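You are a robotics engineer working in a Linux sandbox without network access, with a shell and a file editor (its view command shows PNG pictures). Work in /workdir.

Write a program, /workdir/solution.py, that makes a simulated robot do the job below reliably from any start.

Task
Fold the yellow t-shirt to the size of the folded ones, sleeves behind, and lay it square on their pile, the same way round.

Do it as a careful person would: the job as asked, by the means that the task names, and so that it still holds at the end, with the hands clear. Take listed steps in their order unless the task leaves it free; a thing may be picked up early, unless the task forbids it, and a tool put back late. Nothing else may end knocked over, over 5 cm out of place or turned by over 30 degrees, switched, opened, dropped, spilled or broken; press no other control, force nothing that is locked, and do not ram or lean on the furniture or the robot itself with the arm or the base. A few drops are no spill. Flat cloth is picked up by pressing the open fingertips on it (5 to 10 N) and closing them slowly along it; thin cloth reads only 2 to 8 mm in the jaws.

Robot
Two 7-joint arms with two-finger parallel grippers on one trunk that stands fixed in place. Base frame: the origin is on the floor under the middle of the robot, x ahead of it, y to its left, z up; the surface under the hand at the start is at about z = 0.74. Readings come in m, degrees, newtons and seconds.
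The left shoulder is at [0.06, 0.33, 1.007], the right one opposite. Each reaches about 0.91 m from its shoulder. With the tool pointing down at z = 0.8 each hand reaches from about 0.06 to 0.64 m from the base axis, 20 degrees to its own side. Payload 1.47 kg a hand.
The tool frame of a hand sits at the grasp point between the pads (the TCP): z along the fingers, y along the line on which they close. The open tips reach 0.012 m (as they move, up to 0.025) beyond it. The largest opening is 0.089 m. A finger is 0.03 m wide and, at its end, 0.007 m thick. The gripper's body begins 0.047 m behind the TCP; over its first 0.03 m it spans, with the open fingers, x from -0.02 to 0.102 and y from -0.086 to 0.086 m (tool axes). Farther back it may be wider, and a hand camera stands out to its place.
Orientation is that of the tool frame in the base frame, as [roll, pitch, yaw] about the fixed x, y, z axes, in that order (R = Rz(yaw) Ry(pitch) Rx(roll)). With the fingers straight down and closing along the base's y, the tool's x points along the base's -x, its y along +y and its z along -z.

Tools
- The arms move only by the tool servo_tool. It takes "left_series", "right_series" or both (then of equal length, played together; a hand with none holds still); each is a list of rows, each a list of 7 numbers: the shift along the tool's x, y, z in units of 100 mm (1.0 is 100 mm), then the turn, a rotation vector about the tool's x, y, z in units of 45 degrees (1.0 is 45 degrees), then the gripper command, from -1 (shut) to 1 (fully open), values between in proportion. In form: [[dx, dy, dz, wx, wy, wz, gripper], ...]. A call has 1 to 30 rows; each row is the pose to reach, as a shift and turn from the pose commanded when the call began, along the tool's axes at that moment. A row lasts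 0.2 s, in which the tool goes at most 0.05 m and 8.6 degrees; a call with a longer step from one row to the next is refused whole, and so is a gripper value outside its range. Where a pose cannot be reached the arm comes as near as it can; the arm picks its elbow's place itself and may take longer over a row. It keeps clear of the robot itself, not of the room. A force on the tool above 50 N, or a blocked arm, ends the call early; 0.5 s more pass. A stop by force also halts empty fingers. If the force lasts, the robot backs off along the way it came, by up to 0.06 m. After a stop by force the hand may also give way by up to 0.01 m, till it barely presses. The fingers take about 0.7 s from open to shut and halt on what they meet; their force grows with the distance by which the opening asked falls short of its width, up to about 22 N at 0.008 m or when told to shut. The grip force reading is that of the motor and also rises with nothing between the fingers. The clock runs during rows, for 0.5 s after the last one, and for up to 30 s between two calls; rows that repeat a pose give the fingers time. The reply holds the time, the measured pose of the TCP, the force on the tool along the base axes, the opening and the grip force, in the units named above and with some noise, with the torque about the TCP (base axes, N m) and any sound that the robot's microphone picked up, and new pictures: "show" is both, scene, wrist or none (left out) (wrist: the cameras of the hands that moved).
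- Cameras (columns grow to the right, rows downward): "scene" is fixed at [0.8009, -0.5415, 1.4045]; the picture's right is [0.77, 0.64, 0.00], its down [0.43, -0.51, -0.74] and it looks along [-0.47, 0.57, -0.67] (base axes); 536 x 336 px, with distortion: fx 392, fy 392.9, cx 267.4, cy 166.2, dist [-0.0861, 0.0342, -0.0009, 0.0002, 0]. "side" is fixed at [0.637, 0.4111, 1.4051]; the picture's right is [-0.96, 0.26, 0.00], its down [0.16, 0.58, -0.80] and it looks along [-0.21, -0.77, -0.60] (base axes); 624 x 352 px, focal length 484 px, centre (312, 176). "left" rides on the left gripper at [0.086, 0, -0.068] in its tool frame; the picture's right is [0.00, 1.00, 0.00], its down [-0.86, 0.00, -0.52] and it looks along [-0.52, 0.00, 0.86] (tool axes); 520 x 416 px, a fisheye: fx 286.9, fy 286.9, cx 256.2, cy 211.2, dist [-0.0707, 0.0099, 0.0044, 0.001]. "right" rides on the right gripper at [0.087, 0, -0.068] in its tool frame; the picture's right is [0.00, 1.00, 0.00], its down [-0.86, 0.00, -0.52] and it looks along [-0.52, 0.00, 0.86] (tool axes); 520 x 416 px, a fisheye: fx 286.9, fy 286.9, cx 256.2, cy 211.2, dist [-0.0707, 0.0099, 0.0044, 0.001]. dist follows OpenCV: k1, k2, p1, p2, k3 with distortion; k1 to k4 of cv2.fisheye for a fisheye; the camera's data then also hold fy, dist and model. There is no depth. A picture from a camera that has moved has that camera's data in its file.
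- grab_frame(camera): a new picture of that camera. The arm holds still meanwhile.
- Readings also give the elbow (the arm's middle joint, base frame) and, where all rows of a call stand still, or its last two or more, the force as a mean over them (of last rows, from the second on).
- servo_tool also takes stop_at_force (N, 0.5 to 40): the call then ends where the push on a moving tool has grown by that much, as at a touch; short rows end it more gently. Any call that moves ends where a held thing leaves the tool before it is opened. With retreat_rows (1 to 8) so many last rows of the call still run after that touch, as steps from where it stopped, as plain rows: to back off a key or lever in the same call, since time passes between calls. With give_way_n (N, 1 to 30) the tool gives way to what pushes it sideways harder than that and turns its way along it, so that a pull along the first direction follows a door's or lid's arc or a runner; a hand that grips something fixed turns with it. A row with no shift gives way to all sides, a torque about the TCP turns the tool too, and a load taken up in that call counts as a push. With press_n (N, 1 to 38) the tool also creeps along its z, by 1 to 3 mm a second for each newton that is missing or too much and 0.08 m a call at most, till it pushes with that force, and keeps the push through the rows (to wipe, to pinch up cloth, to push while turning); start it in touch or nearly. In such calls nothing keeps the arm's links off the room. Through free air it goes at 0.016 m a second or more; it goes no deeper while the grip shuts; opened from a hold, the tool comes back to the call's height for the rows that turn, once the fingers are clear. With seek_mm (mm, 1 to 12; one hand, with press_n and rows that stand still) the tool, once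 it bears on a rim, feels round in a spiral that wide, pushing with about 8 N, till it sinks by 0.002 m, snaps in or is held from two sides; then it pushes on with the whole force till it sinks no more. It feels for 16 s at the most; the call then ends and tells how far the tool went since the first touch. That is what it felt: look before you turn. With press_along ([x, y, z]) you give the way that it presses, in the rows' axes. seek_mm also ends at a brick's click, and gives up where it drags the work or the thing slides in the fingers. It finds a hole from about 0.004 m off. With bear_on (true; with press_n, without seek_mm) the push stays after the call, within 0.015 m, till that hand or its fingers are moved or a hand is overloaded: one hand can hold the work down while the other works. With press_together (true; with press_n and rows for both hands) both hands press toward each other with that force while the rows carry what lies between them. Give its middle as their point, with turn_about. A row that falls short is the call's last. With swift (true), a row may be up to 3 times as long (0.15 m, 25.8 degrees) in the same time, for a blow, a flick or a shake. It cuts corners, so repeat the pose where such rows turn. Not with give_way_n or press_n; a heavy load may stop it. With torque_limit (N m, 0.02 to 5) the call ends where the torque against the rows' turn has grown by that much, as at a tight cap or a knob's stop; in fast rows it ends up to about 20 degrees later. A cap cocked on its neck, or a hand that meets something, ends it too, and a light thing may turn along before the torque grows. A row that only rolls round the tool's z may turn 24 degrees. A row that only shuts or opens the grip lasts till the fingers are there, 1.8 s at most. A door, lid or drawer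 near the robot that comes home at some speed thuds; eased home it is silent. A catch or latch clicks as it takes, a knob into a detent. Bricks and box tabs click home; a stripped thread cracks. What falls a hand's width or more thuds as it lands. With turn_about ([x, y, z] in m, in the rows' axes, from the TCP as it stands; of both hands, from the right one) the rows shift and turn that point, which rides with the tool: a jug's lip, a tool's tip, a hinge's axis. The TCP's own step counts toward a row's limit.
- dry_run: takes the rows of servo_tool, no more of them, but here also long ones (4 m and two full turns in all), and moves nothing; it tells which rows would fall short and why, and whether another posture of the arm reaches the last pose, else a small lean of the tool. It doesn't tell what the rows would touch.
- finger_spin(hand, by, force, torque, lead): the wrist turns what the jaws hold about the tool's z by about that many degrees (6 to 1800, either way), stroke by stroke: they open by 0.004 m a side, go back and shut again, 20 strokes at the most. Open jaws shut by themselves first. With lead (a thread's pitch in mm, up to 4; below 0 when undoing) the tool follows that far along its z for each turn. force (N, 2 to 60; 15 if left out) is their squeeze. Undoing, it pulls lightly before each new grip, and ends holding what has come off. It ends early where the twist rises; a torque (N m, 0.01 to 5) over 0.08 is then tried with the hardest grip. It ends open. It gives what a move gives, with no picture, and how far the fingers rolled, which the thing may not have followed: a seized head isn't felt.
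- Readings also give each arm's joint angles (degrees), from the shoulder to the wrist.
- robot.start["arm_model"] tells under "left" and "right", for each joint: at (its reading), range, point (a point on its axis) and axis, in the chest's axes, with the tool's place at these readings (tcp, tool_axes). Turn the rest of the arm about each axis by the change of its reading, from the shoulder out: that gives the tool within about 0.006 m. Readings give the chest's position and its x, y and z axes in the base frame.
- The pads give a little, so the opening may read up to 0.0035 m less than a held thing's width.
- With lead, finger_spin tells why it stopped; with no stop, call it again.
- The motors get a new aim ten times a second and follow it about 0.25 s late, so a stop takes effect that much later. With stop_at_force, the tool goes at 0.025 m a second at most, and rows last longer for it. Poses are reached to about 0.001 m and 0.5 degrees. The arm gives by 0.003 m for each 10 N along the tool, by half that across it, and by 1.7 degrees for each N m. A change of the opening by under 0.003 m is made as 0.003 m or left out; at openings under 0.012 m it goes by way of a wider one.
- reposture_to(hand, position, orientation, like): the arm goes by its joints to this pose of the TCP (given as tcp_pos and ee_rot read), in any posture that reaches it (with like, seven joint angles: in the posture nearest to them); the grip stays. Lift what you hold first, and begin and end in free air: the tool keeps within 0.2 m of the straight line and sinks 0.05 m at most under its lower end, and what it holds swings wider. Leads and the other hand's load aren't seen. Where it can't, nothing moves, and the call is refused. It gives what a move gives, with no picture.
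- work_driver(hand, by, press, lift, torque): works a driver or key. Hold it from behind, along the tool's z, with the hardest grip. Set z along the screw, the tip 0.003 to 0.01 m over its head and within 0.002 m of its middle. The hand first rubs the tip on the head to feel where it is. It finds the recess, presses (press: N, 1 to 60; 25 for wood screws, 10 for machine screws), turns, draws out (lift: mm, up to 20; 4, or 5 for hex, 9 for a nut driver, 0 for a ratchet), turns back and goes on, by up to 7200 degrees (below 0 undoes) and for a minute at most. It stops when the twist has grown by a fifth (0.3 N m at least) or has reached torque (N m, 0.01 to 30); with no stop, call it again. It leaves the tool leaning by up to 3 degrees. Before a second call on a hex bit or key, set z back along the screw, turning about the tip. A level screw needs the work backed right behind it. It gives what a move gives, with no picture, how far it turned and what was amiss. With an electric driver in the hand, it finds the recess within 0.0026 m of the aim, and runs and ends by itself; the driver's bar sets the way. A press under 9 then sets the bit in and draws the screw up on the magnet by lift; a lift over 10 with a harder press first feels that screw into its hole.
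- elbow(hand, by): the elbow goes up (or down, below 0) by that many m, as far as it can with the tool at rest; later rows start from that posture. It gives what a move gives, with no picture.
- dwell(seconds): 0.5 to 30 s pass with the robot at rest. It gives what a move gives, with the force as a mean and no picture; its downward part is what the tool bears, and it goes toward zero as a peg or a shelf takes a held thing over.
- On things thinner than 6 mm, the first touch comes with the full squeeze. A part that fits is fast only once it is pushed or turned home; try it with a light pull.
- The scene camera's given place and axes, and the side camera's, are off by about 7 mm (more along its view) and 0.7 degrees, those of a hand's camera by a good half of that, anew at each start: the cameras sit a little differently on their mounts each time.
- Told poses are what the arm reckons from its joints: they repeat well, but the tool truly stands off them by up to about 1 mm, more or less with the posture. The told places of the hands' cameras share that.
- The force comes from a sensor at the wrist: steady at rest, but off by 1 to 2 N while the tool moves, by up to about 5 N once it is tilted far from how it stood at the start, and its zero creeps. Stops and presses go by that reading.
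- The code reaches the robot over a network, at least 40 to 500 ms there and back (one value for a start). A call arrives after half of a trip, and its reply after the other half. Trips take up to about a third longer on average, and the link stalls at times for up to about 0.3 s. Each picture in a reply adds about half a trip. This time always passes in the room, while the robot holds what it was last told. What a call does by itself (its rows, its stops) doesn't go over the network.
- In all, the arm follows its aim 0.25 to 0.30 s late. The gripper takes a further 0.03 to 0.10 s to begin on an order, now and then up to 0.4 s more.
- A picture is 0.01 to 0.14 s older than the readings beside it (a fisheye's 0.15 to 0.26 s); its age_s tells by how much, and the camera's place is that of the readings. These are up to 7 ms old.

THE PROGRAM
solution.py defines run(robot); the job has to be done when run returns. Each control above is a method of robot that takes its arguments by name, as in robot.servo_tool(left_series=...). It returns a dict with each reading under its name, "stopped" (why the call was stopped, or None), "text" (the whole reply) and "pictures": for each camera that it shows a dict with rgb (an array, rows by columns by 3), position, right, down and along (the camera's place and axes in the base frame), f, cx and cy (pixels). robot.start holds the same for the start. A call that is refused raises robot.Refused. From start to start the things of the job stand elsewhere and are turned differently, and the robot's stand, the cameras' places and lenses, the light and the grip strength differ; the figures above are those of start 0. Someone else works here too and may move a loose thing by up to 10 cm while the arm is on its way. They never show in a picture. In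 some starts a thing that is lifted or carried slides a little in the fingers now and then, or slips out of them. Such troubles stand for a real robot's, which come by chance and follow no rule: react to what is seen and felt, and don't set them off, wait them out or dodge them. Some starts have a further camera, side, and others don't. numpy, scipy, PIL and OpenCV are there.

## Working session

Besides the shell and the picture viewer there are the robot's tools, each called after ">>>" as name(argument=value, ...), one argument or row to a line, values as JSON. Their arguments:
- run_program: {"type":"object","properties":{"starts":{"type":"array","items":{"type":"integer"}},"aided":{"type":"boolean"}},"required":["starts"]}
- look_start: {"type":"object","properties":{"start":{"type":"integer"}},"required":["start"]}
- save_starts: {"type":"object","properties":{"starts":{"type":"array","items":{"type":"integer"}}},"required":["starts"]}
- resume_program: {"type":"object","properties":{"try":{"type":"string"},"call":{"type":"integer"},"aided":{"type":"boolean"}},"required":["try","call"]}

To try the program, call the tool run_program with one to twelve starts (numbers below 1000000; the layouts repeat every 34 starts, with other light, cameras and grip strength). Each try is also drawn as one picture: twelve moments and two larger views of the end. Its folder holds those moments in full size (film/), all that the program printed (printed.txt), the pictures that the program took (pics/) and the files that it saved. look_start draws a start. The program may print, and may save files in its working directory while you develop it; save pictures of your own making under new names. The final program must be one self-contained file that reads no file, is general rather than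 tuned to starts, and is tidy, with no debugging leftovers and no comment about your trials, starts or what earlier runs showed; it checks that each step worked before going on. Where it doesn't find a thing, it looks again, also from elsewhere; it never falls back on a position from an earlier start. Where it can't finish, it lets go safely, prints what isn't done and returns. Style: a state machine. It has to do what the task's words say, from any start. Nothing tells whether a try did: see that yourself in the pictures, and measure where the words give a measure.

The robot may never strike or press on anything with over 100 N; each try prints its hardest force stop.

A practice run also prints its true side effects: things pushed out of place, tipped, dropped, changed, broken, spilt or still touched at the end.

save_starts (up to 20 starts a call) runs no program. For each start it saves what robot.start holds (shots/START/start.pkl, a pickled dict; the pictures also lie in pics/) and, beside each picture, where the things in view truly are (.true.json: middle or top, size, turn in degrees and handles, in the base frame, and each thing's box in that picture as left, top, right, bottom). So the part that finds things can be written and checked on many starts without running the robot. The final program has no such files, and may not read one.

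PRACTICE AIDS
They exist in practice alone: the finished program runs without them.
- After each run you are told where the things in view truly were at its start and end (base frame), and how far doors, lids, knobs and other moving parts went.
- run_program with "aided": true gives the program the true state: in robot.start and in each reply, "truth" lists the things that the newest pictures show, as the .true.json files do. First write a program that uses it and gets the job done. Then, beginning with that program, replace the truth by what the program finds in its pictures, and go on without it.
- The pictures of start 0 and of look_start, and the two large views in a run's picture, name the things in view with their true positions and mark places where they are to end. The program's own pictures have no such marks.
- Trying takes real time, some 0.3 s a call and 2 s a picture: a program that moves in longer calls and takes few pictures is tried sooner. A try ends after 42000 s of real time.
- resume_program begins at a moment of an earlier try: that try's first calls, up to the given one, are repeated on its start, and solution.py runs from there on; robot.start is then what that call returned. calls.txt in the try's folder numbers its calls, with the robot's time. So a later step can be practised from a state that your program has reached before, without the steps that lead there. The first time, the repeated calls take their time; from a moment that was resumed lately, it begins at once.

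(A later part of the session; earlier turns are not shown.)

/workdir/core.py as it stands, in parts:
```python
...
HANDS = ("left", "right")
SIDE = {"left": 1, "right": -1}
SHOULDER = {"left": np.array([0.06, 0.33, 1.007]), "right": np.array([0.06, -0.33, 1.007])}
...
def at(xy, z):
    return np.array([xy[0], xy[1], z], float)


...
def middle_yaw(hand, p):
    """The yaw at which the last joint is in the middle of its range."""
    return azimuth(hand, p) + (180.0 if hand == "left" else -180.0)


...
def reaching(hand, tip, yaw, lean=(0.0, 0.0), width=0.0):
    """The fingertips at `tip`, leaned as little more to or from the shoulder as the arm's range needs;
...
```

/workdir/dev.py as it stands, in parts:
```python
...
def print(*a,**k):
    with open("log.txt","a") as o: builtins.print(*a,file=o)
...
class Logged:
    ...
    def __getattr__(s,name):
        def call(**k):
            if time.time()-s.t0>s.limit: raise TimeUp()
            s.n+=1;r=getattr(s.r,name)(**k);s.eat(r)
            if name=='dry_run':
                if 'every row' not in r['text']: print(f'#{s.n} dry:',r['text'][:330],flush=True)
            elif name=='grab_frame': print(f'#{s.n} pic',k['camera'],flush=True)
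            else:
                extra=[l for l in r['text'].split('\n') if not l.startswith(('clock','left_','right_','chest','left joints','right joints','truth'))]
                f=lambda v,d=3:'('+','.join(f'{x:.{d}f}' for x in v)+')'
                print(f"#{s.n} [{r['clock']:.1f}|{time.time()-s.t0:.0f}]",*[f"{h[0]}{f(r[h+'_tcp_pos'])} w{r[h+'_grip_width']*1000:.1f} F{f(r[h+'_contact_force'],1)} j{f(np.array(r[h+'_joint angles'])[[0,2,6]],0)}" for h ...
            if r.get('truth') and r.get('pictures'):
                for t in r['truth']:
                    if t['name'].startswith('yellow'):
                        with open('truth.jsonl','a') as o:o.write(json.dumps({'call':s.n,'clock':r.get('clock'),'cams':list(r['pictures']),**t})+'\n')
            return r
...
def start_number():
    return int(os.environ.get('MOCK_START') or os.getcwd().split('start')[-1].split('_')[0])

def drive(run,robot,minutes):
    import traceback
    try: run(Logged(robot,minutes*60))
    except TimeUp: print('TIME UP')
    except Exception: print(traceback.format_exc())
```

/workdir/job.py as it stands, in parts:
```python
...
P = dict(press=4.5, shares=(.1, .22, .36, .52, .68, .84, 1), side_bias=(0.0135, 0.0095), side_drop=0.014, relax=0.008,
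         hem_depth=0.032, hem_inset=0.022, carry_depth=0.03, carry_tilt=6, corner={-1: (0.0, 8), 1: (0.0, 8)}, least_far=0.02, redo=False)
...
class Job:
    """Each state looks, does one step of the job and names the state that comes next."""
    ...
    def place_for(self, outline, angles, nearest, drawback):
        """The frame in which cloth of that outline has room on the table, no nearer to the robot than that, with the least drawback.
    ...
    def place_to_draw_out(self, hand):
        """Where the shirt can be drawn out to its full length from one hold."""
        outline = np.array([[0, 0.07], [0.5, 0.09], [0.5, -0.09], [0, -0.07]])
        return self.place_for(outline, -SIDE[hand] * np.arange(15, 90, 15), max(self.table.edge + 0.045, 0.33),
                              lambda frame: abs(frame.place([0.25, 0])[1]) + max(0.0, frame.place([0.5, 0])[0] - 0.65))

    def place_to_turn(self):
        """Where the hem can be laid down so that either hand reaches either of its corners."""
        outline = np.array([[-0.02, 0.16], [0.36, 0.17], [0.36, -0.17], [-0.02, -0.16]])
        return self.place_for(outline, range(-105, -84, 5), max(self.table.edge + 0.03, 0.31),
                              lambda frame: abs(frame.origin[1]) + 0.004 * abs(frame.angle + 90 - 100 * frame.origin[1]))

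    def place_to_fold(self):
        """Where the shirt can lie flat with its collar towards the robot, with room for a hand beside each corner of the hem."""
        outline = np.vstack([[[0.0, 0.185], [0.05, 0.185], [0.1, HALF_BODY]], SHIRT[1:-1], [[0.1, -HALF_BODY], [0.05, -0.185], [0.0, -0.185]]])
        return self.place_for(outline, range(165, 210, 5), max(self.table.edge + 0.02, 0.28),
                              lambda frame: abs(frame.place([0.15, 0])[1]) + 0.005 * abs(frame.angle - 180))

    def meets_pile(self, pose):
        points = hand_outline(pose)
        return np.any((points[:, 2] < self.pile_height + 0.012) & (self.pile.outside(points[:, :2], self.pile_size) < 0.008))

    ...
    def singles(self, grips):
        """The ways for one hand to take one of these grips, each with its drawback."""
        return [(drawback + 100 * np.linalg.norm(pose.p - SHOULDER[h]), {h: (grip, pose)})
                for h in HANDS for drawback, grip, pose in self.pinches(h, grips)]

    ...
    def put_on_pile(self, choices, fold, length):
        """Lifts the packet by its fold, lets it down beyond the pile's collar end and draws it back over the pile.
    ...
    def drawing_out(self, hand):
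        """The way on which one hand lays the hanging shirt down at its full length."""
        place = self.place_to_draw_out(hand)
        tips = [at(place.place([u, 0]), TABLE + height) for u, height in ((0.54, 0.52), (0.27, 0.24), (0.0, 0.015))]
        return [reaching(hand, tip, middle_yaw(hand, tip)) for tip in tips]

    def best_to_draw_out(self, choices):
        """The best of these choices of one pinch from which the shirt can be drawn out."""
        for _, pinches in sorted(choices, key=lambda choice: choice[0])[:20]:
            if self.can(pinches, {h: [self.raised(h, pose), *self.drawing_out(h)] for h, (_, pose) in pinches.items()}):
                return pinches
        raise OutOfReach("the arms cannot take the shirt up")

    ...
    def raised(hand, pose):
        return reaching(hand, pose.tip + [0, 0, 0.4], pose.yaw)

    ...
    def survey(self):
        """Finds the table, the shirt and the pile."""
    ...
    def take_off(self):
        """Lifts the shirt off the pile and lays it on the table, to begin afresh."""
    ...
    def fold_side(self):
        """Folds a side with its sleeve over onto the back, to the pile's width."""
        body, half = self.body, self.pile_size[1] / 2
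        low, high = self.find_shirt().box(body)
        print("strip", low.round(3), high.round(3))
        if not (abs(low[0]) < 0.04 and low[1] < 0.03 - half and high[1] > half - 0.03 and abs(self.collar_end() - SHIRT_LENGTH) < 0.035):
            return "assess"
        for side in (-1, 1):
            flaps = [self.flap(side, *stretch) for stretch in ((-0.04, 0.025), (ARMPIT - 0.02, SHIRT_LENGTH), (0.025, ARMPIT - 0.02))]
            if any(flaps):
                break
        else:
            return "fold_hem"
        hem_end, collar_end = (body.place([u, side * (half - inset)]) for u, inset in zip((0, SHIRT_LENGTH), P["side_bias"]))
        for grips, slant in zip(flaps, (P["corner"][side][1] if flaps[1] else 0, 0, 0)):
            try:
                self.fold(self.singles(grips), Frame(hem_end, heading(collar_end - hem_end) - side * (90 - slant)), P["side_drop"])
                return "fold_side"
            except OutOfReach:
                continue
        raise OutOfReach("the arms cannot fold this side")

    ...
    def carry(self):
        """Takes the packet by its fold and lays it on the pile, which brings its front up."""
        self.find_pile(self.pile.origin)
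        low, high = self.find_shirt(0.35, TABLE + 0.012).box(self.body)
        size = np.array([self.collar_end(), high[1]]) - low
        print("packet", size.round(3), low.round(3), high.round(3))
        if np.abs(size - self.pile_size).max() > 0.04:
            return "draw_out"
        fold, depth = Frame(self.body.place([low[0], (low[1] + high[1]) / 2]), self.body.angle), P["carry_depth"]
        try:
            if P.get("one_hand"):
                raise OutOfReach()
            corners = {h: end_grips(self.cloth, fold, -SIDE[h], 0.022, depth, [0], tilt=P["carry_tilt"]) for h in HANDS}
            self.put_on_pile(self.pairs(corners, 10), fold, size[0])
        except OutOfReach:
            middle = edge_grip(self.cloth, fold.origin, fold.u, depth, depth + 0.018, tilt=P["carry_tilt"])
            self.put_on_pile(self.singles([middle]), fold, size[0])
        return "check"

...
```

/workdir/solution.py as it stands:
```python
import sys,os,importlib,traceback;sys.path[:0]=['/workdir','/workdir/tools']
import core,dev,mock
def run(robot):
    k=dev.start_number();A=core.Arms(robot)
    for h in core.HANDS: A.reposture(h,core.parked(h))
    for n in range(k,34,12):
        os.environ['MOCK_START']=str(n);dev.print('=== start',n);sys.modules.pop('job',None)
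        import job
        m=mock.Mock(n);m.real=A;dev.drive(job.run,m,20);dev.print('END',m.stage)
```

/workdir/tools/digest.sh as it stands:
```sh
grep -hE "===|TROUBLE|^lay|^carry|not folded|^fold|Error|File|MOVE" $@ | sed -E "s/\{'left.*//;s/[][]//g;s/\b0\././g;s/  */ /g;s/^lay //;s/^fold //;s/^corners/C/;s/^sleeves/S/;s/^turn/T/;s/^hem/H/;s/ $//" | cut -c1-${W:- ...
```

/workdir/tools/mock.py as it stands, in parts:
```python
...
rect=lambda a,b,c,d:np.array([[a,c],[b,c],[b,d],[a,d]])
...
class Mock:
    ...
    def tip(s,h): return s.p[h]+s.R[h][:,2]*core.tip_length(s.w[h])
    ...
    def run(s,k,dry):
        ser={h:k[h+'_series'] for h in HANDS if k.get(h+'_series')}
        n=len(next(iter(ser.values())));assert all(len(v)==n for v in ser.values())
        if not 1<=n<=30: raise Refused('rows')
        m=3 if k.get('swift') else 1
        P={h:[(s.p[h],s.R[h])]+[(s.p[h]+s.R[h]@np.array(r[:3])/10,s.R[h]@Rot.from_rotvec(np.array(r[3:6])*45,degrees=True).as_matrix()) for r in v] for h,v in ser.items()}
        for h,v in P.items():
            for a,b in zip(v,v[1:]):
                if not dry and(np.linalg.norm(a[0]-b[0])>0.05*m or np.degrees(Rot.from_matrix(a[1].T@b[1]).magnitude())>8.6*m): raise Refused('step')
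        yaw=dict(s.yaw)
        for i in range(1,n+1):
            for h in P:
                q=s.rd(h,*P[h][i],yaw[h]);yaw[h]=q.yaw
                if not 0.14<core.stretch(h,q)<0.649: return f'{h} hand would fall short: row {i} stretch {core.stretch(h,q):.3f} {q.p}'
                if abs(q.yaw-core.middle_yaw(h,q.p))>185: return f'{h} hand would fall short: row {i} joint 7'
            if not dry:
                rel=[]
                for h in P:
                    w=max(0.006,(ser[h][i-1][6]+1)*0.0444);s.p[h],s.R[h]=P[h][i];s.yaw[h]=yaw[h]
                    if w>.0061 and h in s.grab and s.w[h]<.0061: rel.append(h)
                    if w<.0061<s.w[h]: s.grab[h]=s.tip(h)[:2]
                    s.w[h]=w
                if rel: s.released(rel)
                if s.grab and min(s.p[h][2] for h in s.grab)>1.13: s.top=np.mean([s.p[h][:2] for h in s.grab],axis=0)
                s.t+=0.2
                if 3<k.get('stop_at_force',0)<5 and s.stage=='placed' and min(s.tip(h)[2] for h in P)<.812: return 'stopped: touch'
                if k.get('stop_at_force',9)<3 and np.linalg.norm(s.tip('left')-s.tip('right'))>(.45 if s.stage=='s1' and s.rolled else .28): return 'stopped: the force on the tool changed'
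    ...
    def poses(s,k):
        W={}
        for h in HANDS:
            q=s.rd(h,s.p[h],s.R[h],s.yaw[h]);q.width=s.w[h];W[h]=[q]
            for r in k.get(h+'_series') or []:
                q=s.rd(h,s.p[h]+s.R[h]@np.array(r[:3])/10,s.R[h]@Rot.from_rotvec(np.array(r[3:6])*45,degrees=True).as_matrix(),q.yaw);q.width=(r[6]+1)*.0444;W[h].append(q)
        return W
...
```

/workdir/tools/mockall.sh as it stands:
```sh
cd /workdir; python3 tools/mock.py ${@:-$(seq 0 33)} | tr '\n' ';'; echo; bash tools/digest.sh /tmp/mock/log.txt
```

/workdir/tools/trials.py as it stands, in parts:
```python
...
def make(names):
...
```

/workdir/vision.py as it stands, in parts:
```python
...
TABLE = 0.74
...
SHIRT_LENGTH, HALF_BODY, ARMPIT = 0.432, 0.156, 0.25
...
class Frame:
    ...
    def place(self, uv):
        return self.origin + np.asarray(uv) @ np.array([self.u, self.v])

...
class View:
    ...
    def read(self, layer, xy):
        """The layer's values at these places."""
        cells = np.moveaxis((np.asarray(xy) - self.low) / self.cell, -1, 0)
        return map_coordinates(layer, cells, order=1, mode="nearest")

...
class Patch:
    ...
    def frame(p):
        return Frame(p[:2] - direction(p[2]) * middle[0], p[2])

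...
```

```bash
cd /workdir; cat runs/014_start*/log.txt | grep -E "===|TROUBLE|^lay|^carry|^fold|Error|MOVE|END" | sed -E "s/\{'left.*//;s/[][]//g;s/\b0\././g;s/  */ /g;s/^lay //;s/^fold //;s/^corners.*/C/;s/^sleeves.*/S/;s/^turn.* /T/;s/^hem/H/;s/ $//;s/would fall short: //;s/^22 //" | cut -c1-105 | tr '\n' '|' | sed 's/=== start /\n/g' | cut -c1-330 | sort -n
```

```text
0|C|T|H .761 -.105 200.0 .435|l .02|l .32|r .07|r .32|lr .02 .03|carry lr .07 True 25|END placed|
1|C|S|T|H .69 -.17 180.0 .435|r .02|l .32|r .02|r .32|lr .03 .03|carry lr .151 False 25|END placed|
2|C|T|H .725 -.164 195.0 .435|r .02|r .32|r .04|r .32|lr .03 .03|carry lr .151 False 25|END placed|
3|C|S|T|H .696 -.05 180.0 .435|l .02|l .32|r .02|r .32|lr .03 .03|carry lr .151 False 25|END placed|
4|C|S|H .736 -.144 195.0 .435|l .02|r .32|r .02|r .32|lr .03 .03|carry lr .151 False 25|END placed|
5|C|S|T|H .7 -.13 180.0 .435|l .02|l .32|r .02|r .32|lr .03 .03|carry lr .151 False 25|END placed|
6|C|T|H .762 -.031 185.0 .435|l .02|l .32|r .04|r .32|lr .03 .03|carry lr .151 False 25|END placed|
7|C|S|T|H .684 -.18 180.0 .435|r .02|l .32|r .02|r .32|lr .03 .03|carry lr .151 False 25|END placed|
8|C|S|H .672 -.2 180.0 .435|r .02|l .32|r .02|r .32|lr .03 .03|carry lr .151 False 25|END placed|
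9|C|S|T|H .761 -.063 190.0 .435|l .02|l .32|r .04|r .32|lr .03 .03|carry lr .151 False 25|END placed|
10|C|S|H .696 -.16 180.0 .435|l .02|l .32|r .02|r .32|lr .03 .03|carry lr .15 False 25|END placed|
11|C|S|T|H .696 . 180.0 .435|l .02|l .32|r .02|r .32|lr .03 .03|carry lr .152 False 5|END placed|
12|C|T|H .736 -.08 180.0 .435|l .02|l .32|r .02|r .32|lr .03 .03|carry lr .15 False 25|END placed|
13|C|S|T|H .748 -.05 180.0 .435|l .02|l .32|r .02|r .32|lr .03 .03|carry lr .106 True 25|END placed|
14|C|TROUBLE lay_by_sleeves: the arms cannot take the shirt up by these corners|T|H .696 -.08 180.0 .435|l .02|l .32|r .02|r .32|lr .03 .03|carry lr .15 False 25|MOVE right hand row 2 (row 2: the arm would meet the other arm; short by .048 m and 4.0 degrees; another |END placed|
15|C|S|T|H .696 -.09 180.0 .435|l .02|l .32|r .02|r .32|lr .03 .03|carry lr .15 False 25|END placed|
16|C|S|H .688 -.191 185.0 .435|r .02|l .32|r .02|r .32|lr .03 .03|carry lr .151 False 25|END placed|
17|C|S|T|H .695 .027 190.0 .435|l .02|l .32|r .02|r .32|lr .03 .03|carry lr .151 False 25|END placed|
18|C|S|H .696 -.01 180.0 .435|l .02|l .32|r .02|r .32|lr .03 .03|carry lr .072 True 25|END placed|
19|C|TROUBLE lay_by_sleeves: the arms cannot take the shirt up by these corners|T|H .762 -.031 185.0 .435|l .02|l .32|r .04|r .32|lr .03 .03|carry lr .15 False 25|END placed|
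20|C|T|H .696 -.14 180.0 .435|l .02|l .32|r .02|r .32|lr .02 .03|carry lr .15 False 25|END placed|
21|C|S|T|H .696 . 180.0 .435|l .02|l .32|r .02|r .32|lr .03 .03|carry lr .152 False 5|END placed|
22|C|T|H .696 -.13 180.0 .435|l .02|l .32|r .02|r .32|lr .03 .03|carry lr .151 False 25|END placed|
23|C|S|T|H .699 -.013 190.0 .435|l .02|l .32|r .02|r .32|lr .03 .03|carry lr .131 False 25|END placed|
24|C|T|H .761 -.084 195.0 .435|l .02|l .32|r .07|r .32|lr .03 .03|carry lr .126 False 25|END placed|
25|C|S|T|H .7 -.02 180.0 .435|l .02|l .32|r .02|r .32|lr .03 .03|carry lr .151 False 25|END placed|
26|C|S|H .717 -.206 205.0 .435|r .02|r .32|r .07|r .32|lr .03 .03|MOVE left hand row 12 (row 12: the arm would meet the other arm; short by .012 m and .0 degrees; another |MOVE left hand row 4 (row 4: the arm would meet the other arm; short by .009 m and .0 degrees; another po|carry lr .151 False 25|END placed|
27|C|S|T|H .761 -.105 200.0 .435|l .02|l .32|r .07|r .32|lr .02 .03|carry lr .151 False 25|END placed|
28|C|T|H .737 -.123 190.0 .435|l .02|l .32|r .02|r .32|lr .03 .03|carry lr .15 False 25|END placed|
29|C|S|T|H .689 -.165 200.0 .435|r .02|r .32|r .02|r .32|lr .03 .03|carry lr .15 False 25|END placed|
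30|C|S|H .681 -.245 200.0 .435|r .02|r .32|r .02|r .32|0 lr .03 .03|carry lr .151 False 25|END placed|
31|C|S|T|H .672 -.2 180.0 .435|r .02|l .32|r .02|r .32|lr .03 .03|carry lr .15 False 25|END placed|
32|C|T|H .748 . 180.0 .435|l .02|l .32|r .02|r .32|lr .03 .03|carry l .153 False 25|END placed|
33|C|S|T|H .748 .02 180.0 .435|l .02|l .32|r .02|r .32|lr .02 .03|carry lr .031 True 25|END placed|
```

```bash
cd /workdir && python3 - <<'E'
s=open('job.py').read()
s=s.replace("range(165, 210, 5)","range(165, 205, 5)")
s=s.replace('''        if not (abs(low[0]) < 0.04 and''','''        if abs(low[0] + self.pile_size[0] - SHIRT_LENGTH) < 0.03:
            return "carry"
        if not (abs(low[0]) < 0.04 and''')
open('job.py','w').write(s)
s=open('dev.py').read()
s=s.replace("if t['name'].startswith('yellow'):","if t['name'].startswith(('yellow','folded teal')):")
open('dev.py','w').write(s)
E
cat > tools/drv.py <<'E'
import sys;sys.path[:0]=['/workdir','/workdir/tools']
import job,dev
from trials import make,observe
A,B,C,D=(0,8),(0,15),(0,0),(.05,8)
c=lambda a,b,**k:dict(corner={-1:a,1:b},**k)
V={66:c(A,A),100:c(B,B,least_far=-.07,trials=make('D D2 D3 W2 Q2 S1 S2 U2'.split())),67:c(C,C),34:c(B,A),52:c(D,D,redo=True),60:c(A,B,redo=True),
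   64:c(B,C,redo=True),40:c(A,A),61:c(C,B),47:c(D,C,redo=True),37:c(B,B,one_hand=True,redo=True),55:c(A,D,one_hand=True)}
def run(robot):
    n=dev.start_number();job.P.update({'trials':observe,**V.get(n,{})});dev.print(V.get(n))
    dev.drive(job.run,robot,130)
E
cp tools/drv.py solution.py; cp job.py old/job_015.py; L=420 bash tools/mockall.sh 100 52 37; grep -c . /tmp/mock/log.txt; grep -n "take_off" -A12 /tmp/mock/log.txt | cut -c1-150 | head -30
```

```text
100 placed 202;52 placed 185;37 placed 385;

100|C .357 . .0 .47|T .512 -.015 -90.0 .3|H .748 . 180.0 .435|22 l .02|22 l .32|22 r .02|22 r .32|22 lr .03 .03|carry lr -.047 True 25|
52|C .29 . .0 .47|S .29 . .0 .4|H .696 -.01 180.0 .435|22 l .07|22 l .32|22 r .07|22 r .32|22 lr .03 .03|carry lr .072 True 25|TROUBLE take_off: the arms cannot take the shirt up|TROUBLE draw_out: the arms cannot take the shirt up|TROUBLE take_off: the arms cannot take the shirt up|TROUBLE draw_out: the arms cannot take the shirt up|TROUBLE take_off: the arms cannot take the shirt up|TROUBLE draw_out: the arms cannot
37|C .29 -.02 .0 .47|S .29 -.02 .0 .4|T .472 .065 -85.0 .3|H .696 -.05 180.0 .435|22 l .02|22 l .32|22 r .02|22 r .32|22 lr .03 .03|carry r .151 False 25|TROUBLE take_off: the arms cannot take the shirt up|C .29 -.03 .0 .47|S .29 -.02 .0 .4|T .472 .065 -85.0 .3|H .696 -.05 180.0 .435|22 l .02|22 l .32|22 r .02|22 r .32|22 lr .03 .03|carry r .151 False 25|
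678
311:STATE take_off
312-#94 [167.7|4] l(0.447,0.413,1.129) w88.8 F(0.0,0.0,0.0) j(0,0,0) 
313:TROUBLE take_off: the arms cannot take the shirt up
314-STATE draw_out
315-TROUBLE draw_out: the arms cannot take the shirt up
316-STATE assess
317-#95 [169.0|4] l(0.447,0.413,1.159) w88.8 F(0.0,0.0,0.0) j(0,0,0) 
318:STATE take_off
319-#96 [170.3|4] l(0.447,0.413,1.129) w88.8 F(0.0,0.0,0.0) j(0,0,0) 
320:TROUBLE take_off: the arms cannot take the shirt up
321-STATE draw_out
322-TROUBLE draw_out: the arms cannot take the shirt up
323-STATE assess
324-#97 [171.6|5] l(0.447,0.413,1.159) w88.8 F(0.0,0.0,0.0) j(0,0,0) 
325:STATE take_off
326-#98 [172.9|5] l(0.447,0.413,1.129) w88.8 F(0.0,0.0,0.0) j(0,0,0) 
327:TROUBLE take_off: the arms cannot take the shirt up
328-STATE draw_out
329-TROUBLE draw_out: the arms cannot take the shirt up
330-STATE assess
331-#99 [174.2|6] l(0.447,0.413,1.159) w88.8 F(0.0,0.0,0.0) j(0,0,0) 
332:STATE take_off
333-#100 [175.5|6] l(0.447,0.413,1.129) w88.8 F(0.0,0.0,0.0) j(0,0,0) 
334:TROUBLE take_off: the arms cannot take the shirt up
335-STATE draw_out
336-TROUBLE draw_out: the arms cannot take the shirt up
337-STATE assess
338-#101 [176.8|7] l(0.447,0.413,1.159) w88.8 F(0.0,0.0,0.0) j(0,0,0) 
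339:STATE take_off
340-#102 [178.1|7] l(0.447,0.413,1.129) w88.8 F(0.0,0.0,0.0) j(0,0,0) 
```

```bash
cd /workdir && cat > /tmp/to.py <<'E'
import sys,os;sys.path[:0]=['/workdir/tools','/workdir'];os.chdir('/tmp/mock')
import mock,job
from vision import *
m=mock.Mock(18);J=job.Job(m);J.survey();m.stage='placed';m.fr=m.pile;m.shape=mock.rect(-.11,.11,-.092,.092);J.shirt_at=m.pile.origin
o=J.can
def can(p,w):
    r=o(p,w);print(r,[(h,g.spot.round(2),round(q.yaw)) for h,(g,q) in p.items()],[q and (q.p.round(2),round(q.yaw),q.lean.round(),J.meets_pile(q)) for v in w.values() for q in v]);return r
J.can=can
s=J.singles
J.singles=lambda g:(print([x.spot for x in g],[len(x.poses(h)) for x in g for h in HANDS]),s(g))[1]
J.take_off()
E
python3 /tmp/to.py 2>&1 | tail -8 | cut -c1-400
```

```text
    J.take_off()
    ~~~~~~~~~~^^
  File "/workdir/job.py", line 577, in take_off
    (hand, (grip, pose)), = self.best_to_draw_out(self.singles(grips)).items()
                            ~~~~~~~~~~~~~~~~~~~~~^^^^^^^^^^^^^^^^^^^^^
  File "/workdir/job.py", line 482, in best_to_draw_out
    raise OutOfReach("the arms cannot take the shirt up")
job.OutOfReach: the arms cannot take the shirt up
```

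```bash
cd /workdir && python3 /tmp/to.py 2>&1 | head -8 | cut -c1-500; tail -3 /tmp/mock/log.txt
```

```text
[array([0.549, 0.503]), array([0.549, 0.503])] [2, 0, 2, 0]
False [('left', array([0.55, 0.5 ]), 125)] [(array([0.55, 0.5 , 1.25]), 125, array([6., 2.]), np.False_), None, (array([ 0.53, -0.08,  1.  ]), 138, array([0., 0.]), np.False_), (array([0.39, 0.15, 0.78]), 151, array([0., 0.]), np.False_)]
False [('left', array([0.55, 0.5 ]), 35)] [(array([0.55, 0.5 , 1.25]), 35, array([6., 2.]), np.False_), None, (array([ 0.53, -0.08,  1.  ]), 138, array([0., 0.]), np.False_), (array([0.39, 0.15, 0.78]), 151, array([0., 0.]), np.False_)]
False [('left', array([0.55, 0.5 ]), 305)] [(array([0.55, 0.5 , 1.25]), 305, array([6., 2.]), np.False_), None, (array([ 0.53, -0.08,  1.  ]), 138, array([0., 0.]), np.False_), (array([0.39, 0.15, 0.78]), 151, array([0., 0.]), np.False_)]
False [('left', array([0.55, 0.5 ]), 215)] [(array([0.55, 0.5 , 1.25]), 215, array([6., 2.]), np.False_), None, (array([ 0.53, -0.08,  1.  ]), 138, array([0., 0.]), np.False_), (array([0.39, 0.15, 0.78]), 151, array([0., 0.]), np.False_)]
Traceback (most recent call last):
  File "/tmp/to.py", line 11, in <module>
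    J.take_off()
edge 0.21199999999999997
pile [0.5178 0.4141] 34.6 [0.2345 0.1932] 0.8021
edge 0.21199999999999997
```

```bash
cd /workdir && python3 - <<'E'
s=open('job.py').read()
a=s.index('        outline = np.array([[0, 0.07], [0.5, 0.09]');b=s.index('    def place_to_turn')
s=s[:a]+'''        def drawback(frame):
            end = frame.place([0.5, 0])
            return abs(frame.place([0.25, 0])[1]) + max(0.0, end[0] - 0.65) + 3 * max(0.0, np.linalg.norm(end - SHOULDER[hand][:2]) - 0.72)

        outline = np.array([[0, 0.07], [0.5, 0.09], [0.5, -0.09], [0, -0.07]])
        return self.place_for(outline, -SIDE[hand] * np.arange(0, 90, 15), max(self.table.edge + 0.045, 0.33), drawback)

'''+s[b:]
a=s.index('        tips = [at(place.place([u, 0]), TABLE + height) for u, height in ((0.54');b=s.index('    def best_to_draw_out')
s=s[:a]+'''        for travel in (0.54, 0.48, 0.42, 0.36, 0.3):
            tips = [at(place.place([u, 0]), TABLE + height) for u, height in ((travel, 0.52), (travel / 2, 0.24), (0.0, 0.015))]
            way = [reaching(hand, tip, middle_yaw(hand, tip)) for tip in tips]
            if all(way):
                break
        return way

'''+s[b:]
s=s.replace('''            self.put_on_pile(self.singles([middle]), fold, size[0])''','''            self.put_on_pile([(drawback, {"left": (grip, pose)}) for drawback, grip, pose in self.pinches("left", [middle])], fold, size[0])''')
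s=s.replace('''        for _, pinches in sorted(choices, key=lambda choice: choice[0])[:20]:
            if self.can(pinches, {h: [self.raised(h, pose), *self.drawing_out(h)]''','''        ways = {h: self.drawing_out(h) for h in HANDS}
        for _, pinches in sorted(choices, key=lambda choice: choice[0])[:20]:
            if self.can(pinches, {h: [self.raised(h, pose), *ways[h]]''')
open('job.py','w').write(s)
E
cat > /tmp/pl2.py <<'E'
import sys,os;sys.path[:0]=['/workdir/tools','/workdir'];os.chdir('/tmp/mock')
import mock,job
from vision import *
for n in map(int,sys.argv[1:]):
    m=mock.Mock(n);J=job.Job(m);J.survey()
    print(n,[[q and q.tip[:2].round(2).tolist() for q in J.drawing_out(h)[::2]] for h in HANDS])
E
python3 /tmp/pl2.py 0 2 8 17 18 19 26 27 30 32;  L=420 bash tools/mockall.sh 52 37 64 60 47
```

```text
0 [[[0.6, -0.32], [0.48, 0.14]], [[0.62, 0.08], [0.48, -0.44]]]
2 [[[0.78, -0.09], [0.36, -0.09]], [[0.69, -0.02], [0.42, -0.49]]]
8 [[[0.75, -0.1], [0.33, -0.1]], [[0.54, 0.02], [0.4, -0.5]]]
17 [[[0.87, 0.06], [0.33, 0.06]], [[0.54, 0.21], [0.4, -0.31]]]
18 [[[0.54, -0.34], [0.4, 0.18]], [[0.54, 0.21], [0.4, -0.31]]]
19 [[[0.6, -0.29], [0.48, 0.17]], [[0.62, 0.18], [0.48, -0.34]]]
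26 [[[0.78, -0.1], [0.36, -0.1]], [[0.69, -0.03], [0.42, -0.5]]]
27 [[[0.57, -0.36], [0.48, -0.01]], [[0.74, 0.02], [0.47, -0.45]]]
30 [[[0.75, -0.18], [0.33, -0.18]], [[0.76, -0.09], [0.38, -0.47]]]
32 [[[0.56, -0.24], [0.42, 0.28]], [[0.56, 0.23], [0.42, -0.29]]]
52 placed 343;37 placed 390;64 heap 353;60 placed 372;47 placed 393;

52|C .29 . .0 .47|S .29 . .0 .4|H .696 -.01 180.0 .435|22 l .07|22 l .32|22 r .07|22 r .32|22 lr .03 .03|carry lr .072 True 25|C .29 -.03 .0 .47|S .29 . .0 .4|H .696 -.01 180.0 .435|22 l .07|22 l .32|22 r .07|22 r .32|22 lr .03 .03|carry lr .072 True 25|
37|C .29 -.02 .0 .47|S .29 -.02 .0 .4|T .472 .065 -85.0 .3|H .696 -.05 180.0 .435|22 l .02|22 l .32|22 r .02|22 r .32|22 lr .03 .03|carry l .151 False 25|C .29 -.03 .0 .47|S .29 -.02 .0 .4|T .472 .065 -85.0 .3|H .696 -.05 180.0 .435|22 l .02|22 l .32|22 r .02|22 r .32|22 lr .03 .03|carry l .151 False 25|
64|C .309 -.26 .0 .47|S .309 -.27 .0 .4|H .681 -.245 200.0 .435|22 r .02|22 r .32|22 r .02|22 r .32|22 lr .03 .03|carry lr .151 False 25|The shirt is not folded on the pile: the step draw_out did not work.|
60|C .357 -.2 .0 .47|S .357 -.23 .0 .4|H .71 -.205 200.0 .435|22 r .02|22 r .32|22 r .07|22 r .32|22 lr .03 .03|carry lr .151 False 25|C .357 -.27 .0 .47|T .541 -.065 -95.0 .2|H .71 -.205 200.0 .435|22 r .02|22 r .32|22 r .07|22 r .32|22 lr .03 .03|carry lr .151 False 25|
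47|C .357 -.01 .0 .47|S .357 -.02 .0 .4|T .504 .055 -85.0 .3|H .748 -.05 180.0 .435|22 l .07|22 l .32|22 r .02|22 r .32|22 lr .03 .03|carry lr .106 True 25|C .357 -.06 .0 .47|S .357 -.02 .0 .4|T .504 .055 -85.0 .3|H .748 -.05 180.0 .435|22 l .07|22 l .32|22 r .02|22 r .32|22 lr .03 .03|carry lr .106 True 25|
```

```bash
cd /workdir && cat solution.py && ls runs | tail -5 && wc -l core.py vision.py job.py dev.py && cp job.py old/job_015.py && cat tools/trials.py
```

```text
import sys;sys.path[:0]=['/workdir','/workdir/tools']
import job,dev
from trials import make,observe
A,B,C,D=(0,8),(0,15),(0,0),(.05,8)
c=lambda a,b,**k:dict(corner={-1:a,1:b},**k)
V={66:c(A,A),100:c(B,B,least_far=-.07,trials=make('D D2 D3 W2 Q2 S1 S2 U2'.split())),67:c(C,C),34:c(B,A),52:c(D,D,redo=True),60:c(A,B,redo=True),
   64:c(B,C,redo=True),40:c(A,A),61:c(C,B),47:c(D,C,redo=True),37:c(B,B,one_hand=True,redo=True),55:c(A,D,one_hand=True)}
def run(robot):
    n=dev.start_number();job.P.update({'trials':observe,**V.get(n,{})});dev.print(V.get(n))
    dev.drive(job.run,robot,130)
014_start5
014_start6
014_start7
014_start8
014_start9
  242 core.py
  284 vision.py
  723 job.py
   38 dev.py
 1287 total
"carry experiments with the packet held: logs where hem corners and neck are, relative to the hands"
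import numpy as np,job,dev
from core import *
def report(J,hs,name):
    r=J.hands.robot
    if not r.truth: return
    t=r.shirt;f=lambda p:np.r_[J.pile.local(np.array(p[:2]))[0]-u,p[2]-J.pile_height].round(3).tolist()
    u=np.mean([J.pile.local(J.hands.pose[h].tip[:2])[0] for h in hs]);hem=sorted(t['own_corners'][:2],key=lambda p:-J.pile.local(np.array(p[:2]))[1])
    dev.print('note',name,'u',round(u,3),'hemL',f(hem[0]),'hemR',f(hem[1]),'neck',f(t['neck']))
def swings(H):
    end=[(0,H-.01),(.005,.12),(.03,.055)];pump=lambda a:[(a/2,H),(a,H),(a/2,H)]
    return {'D':pump(.14)+end,'D2':pump(.14)+[(0,H)]+pump(.14)+end,'D3':(pump(.14)+[(0,H)])*2+pump(.14)+end,
     'W2':pump(.2)+[(0,H)]+pump(.2)+end,'Q2':pump(.14)+[(0,H)]+pump(.14)+[(0,H-.03),(.02,.06)],
     'S2':[(.14,H),(.14,H),(0,H),(0,H),(.14,H),(.14,H),(0,H),(0,H-.03),(.02,.06)],
     'S1':[(.14,H),(.14,H),(0,H),(0,H-.03),(.02,.06)],
     'U2':pump(.14)+[(0,H)]+[(.07,H),(.14,H),(.07,H-.01),(0,H+.04),(.005,.15),(.03,.055)]}
def make(names):
    def trials(J,hs,swung,H,start):
        A=J.hands;report(J,hs,'start')
        for name in names:
            rows=[swung(*r) for r in swings(H)[name]]
            if not all(all(r.values()) for r in rows): dev.print('note',name,'no rows');continue
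            t=A.reply['clock'];n=len(A.fill(joined(*rows),.145,25)['left'])
            ok=A.move(joined(*rows),.145,25,swift=True,show='scene')
            report(J,hs,f"{name} rows {n} t {A.reply['clock']-t:.2f} {ok}")
            A.go(start,.048,hold=3);A.expect_hold(hs)
    return trials
def observe(J,hs,*a): report(J,hs,'start')
```

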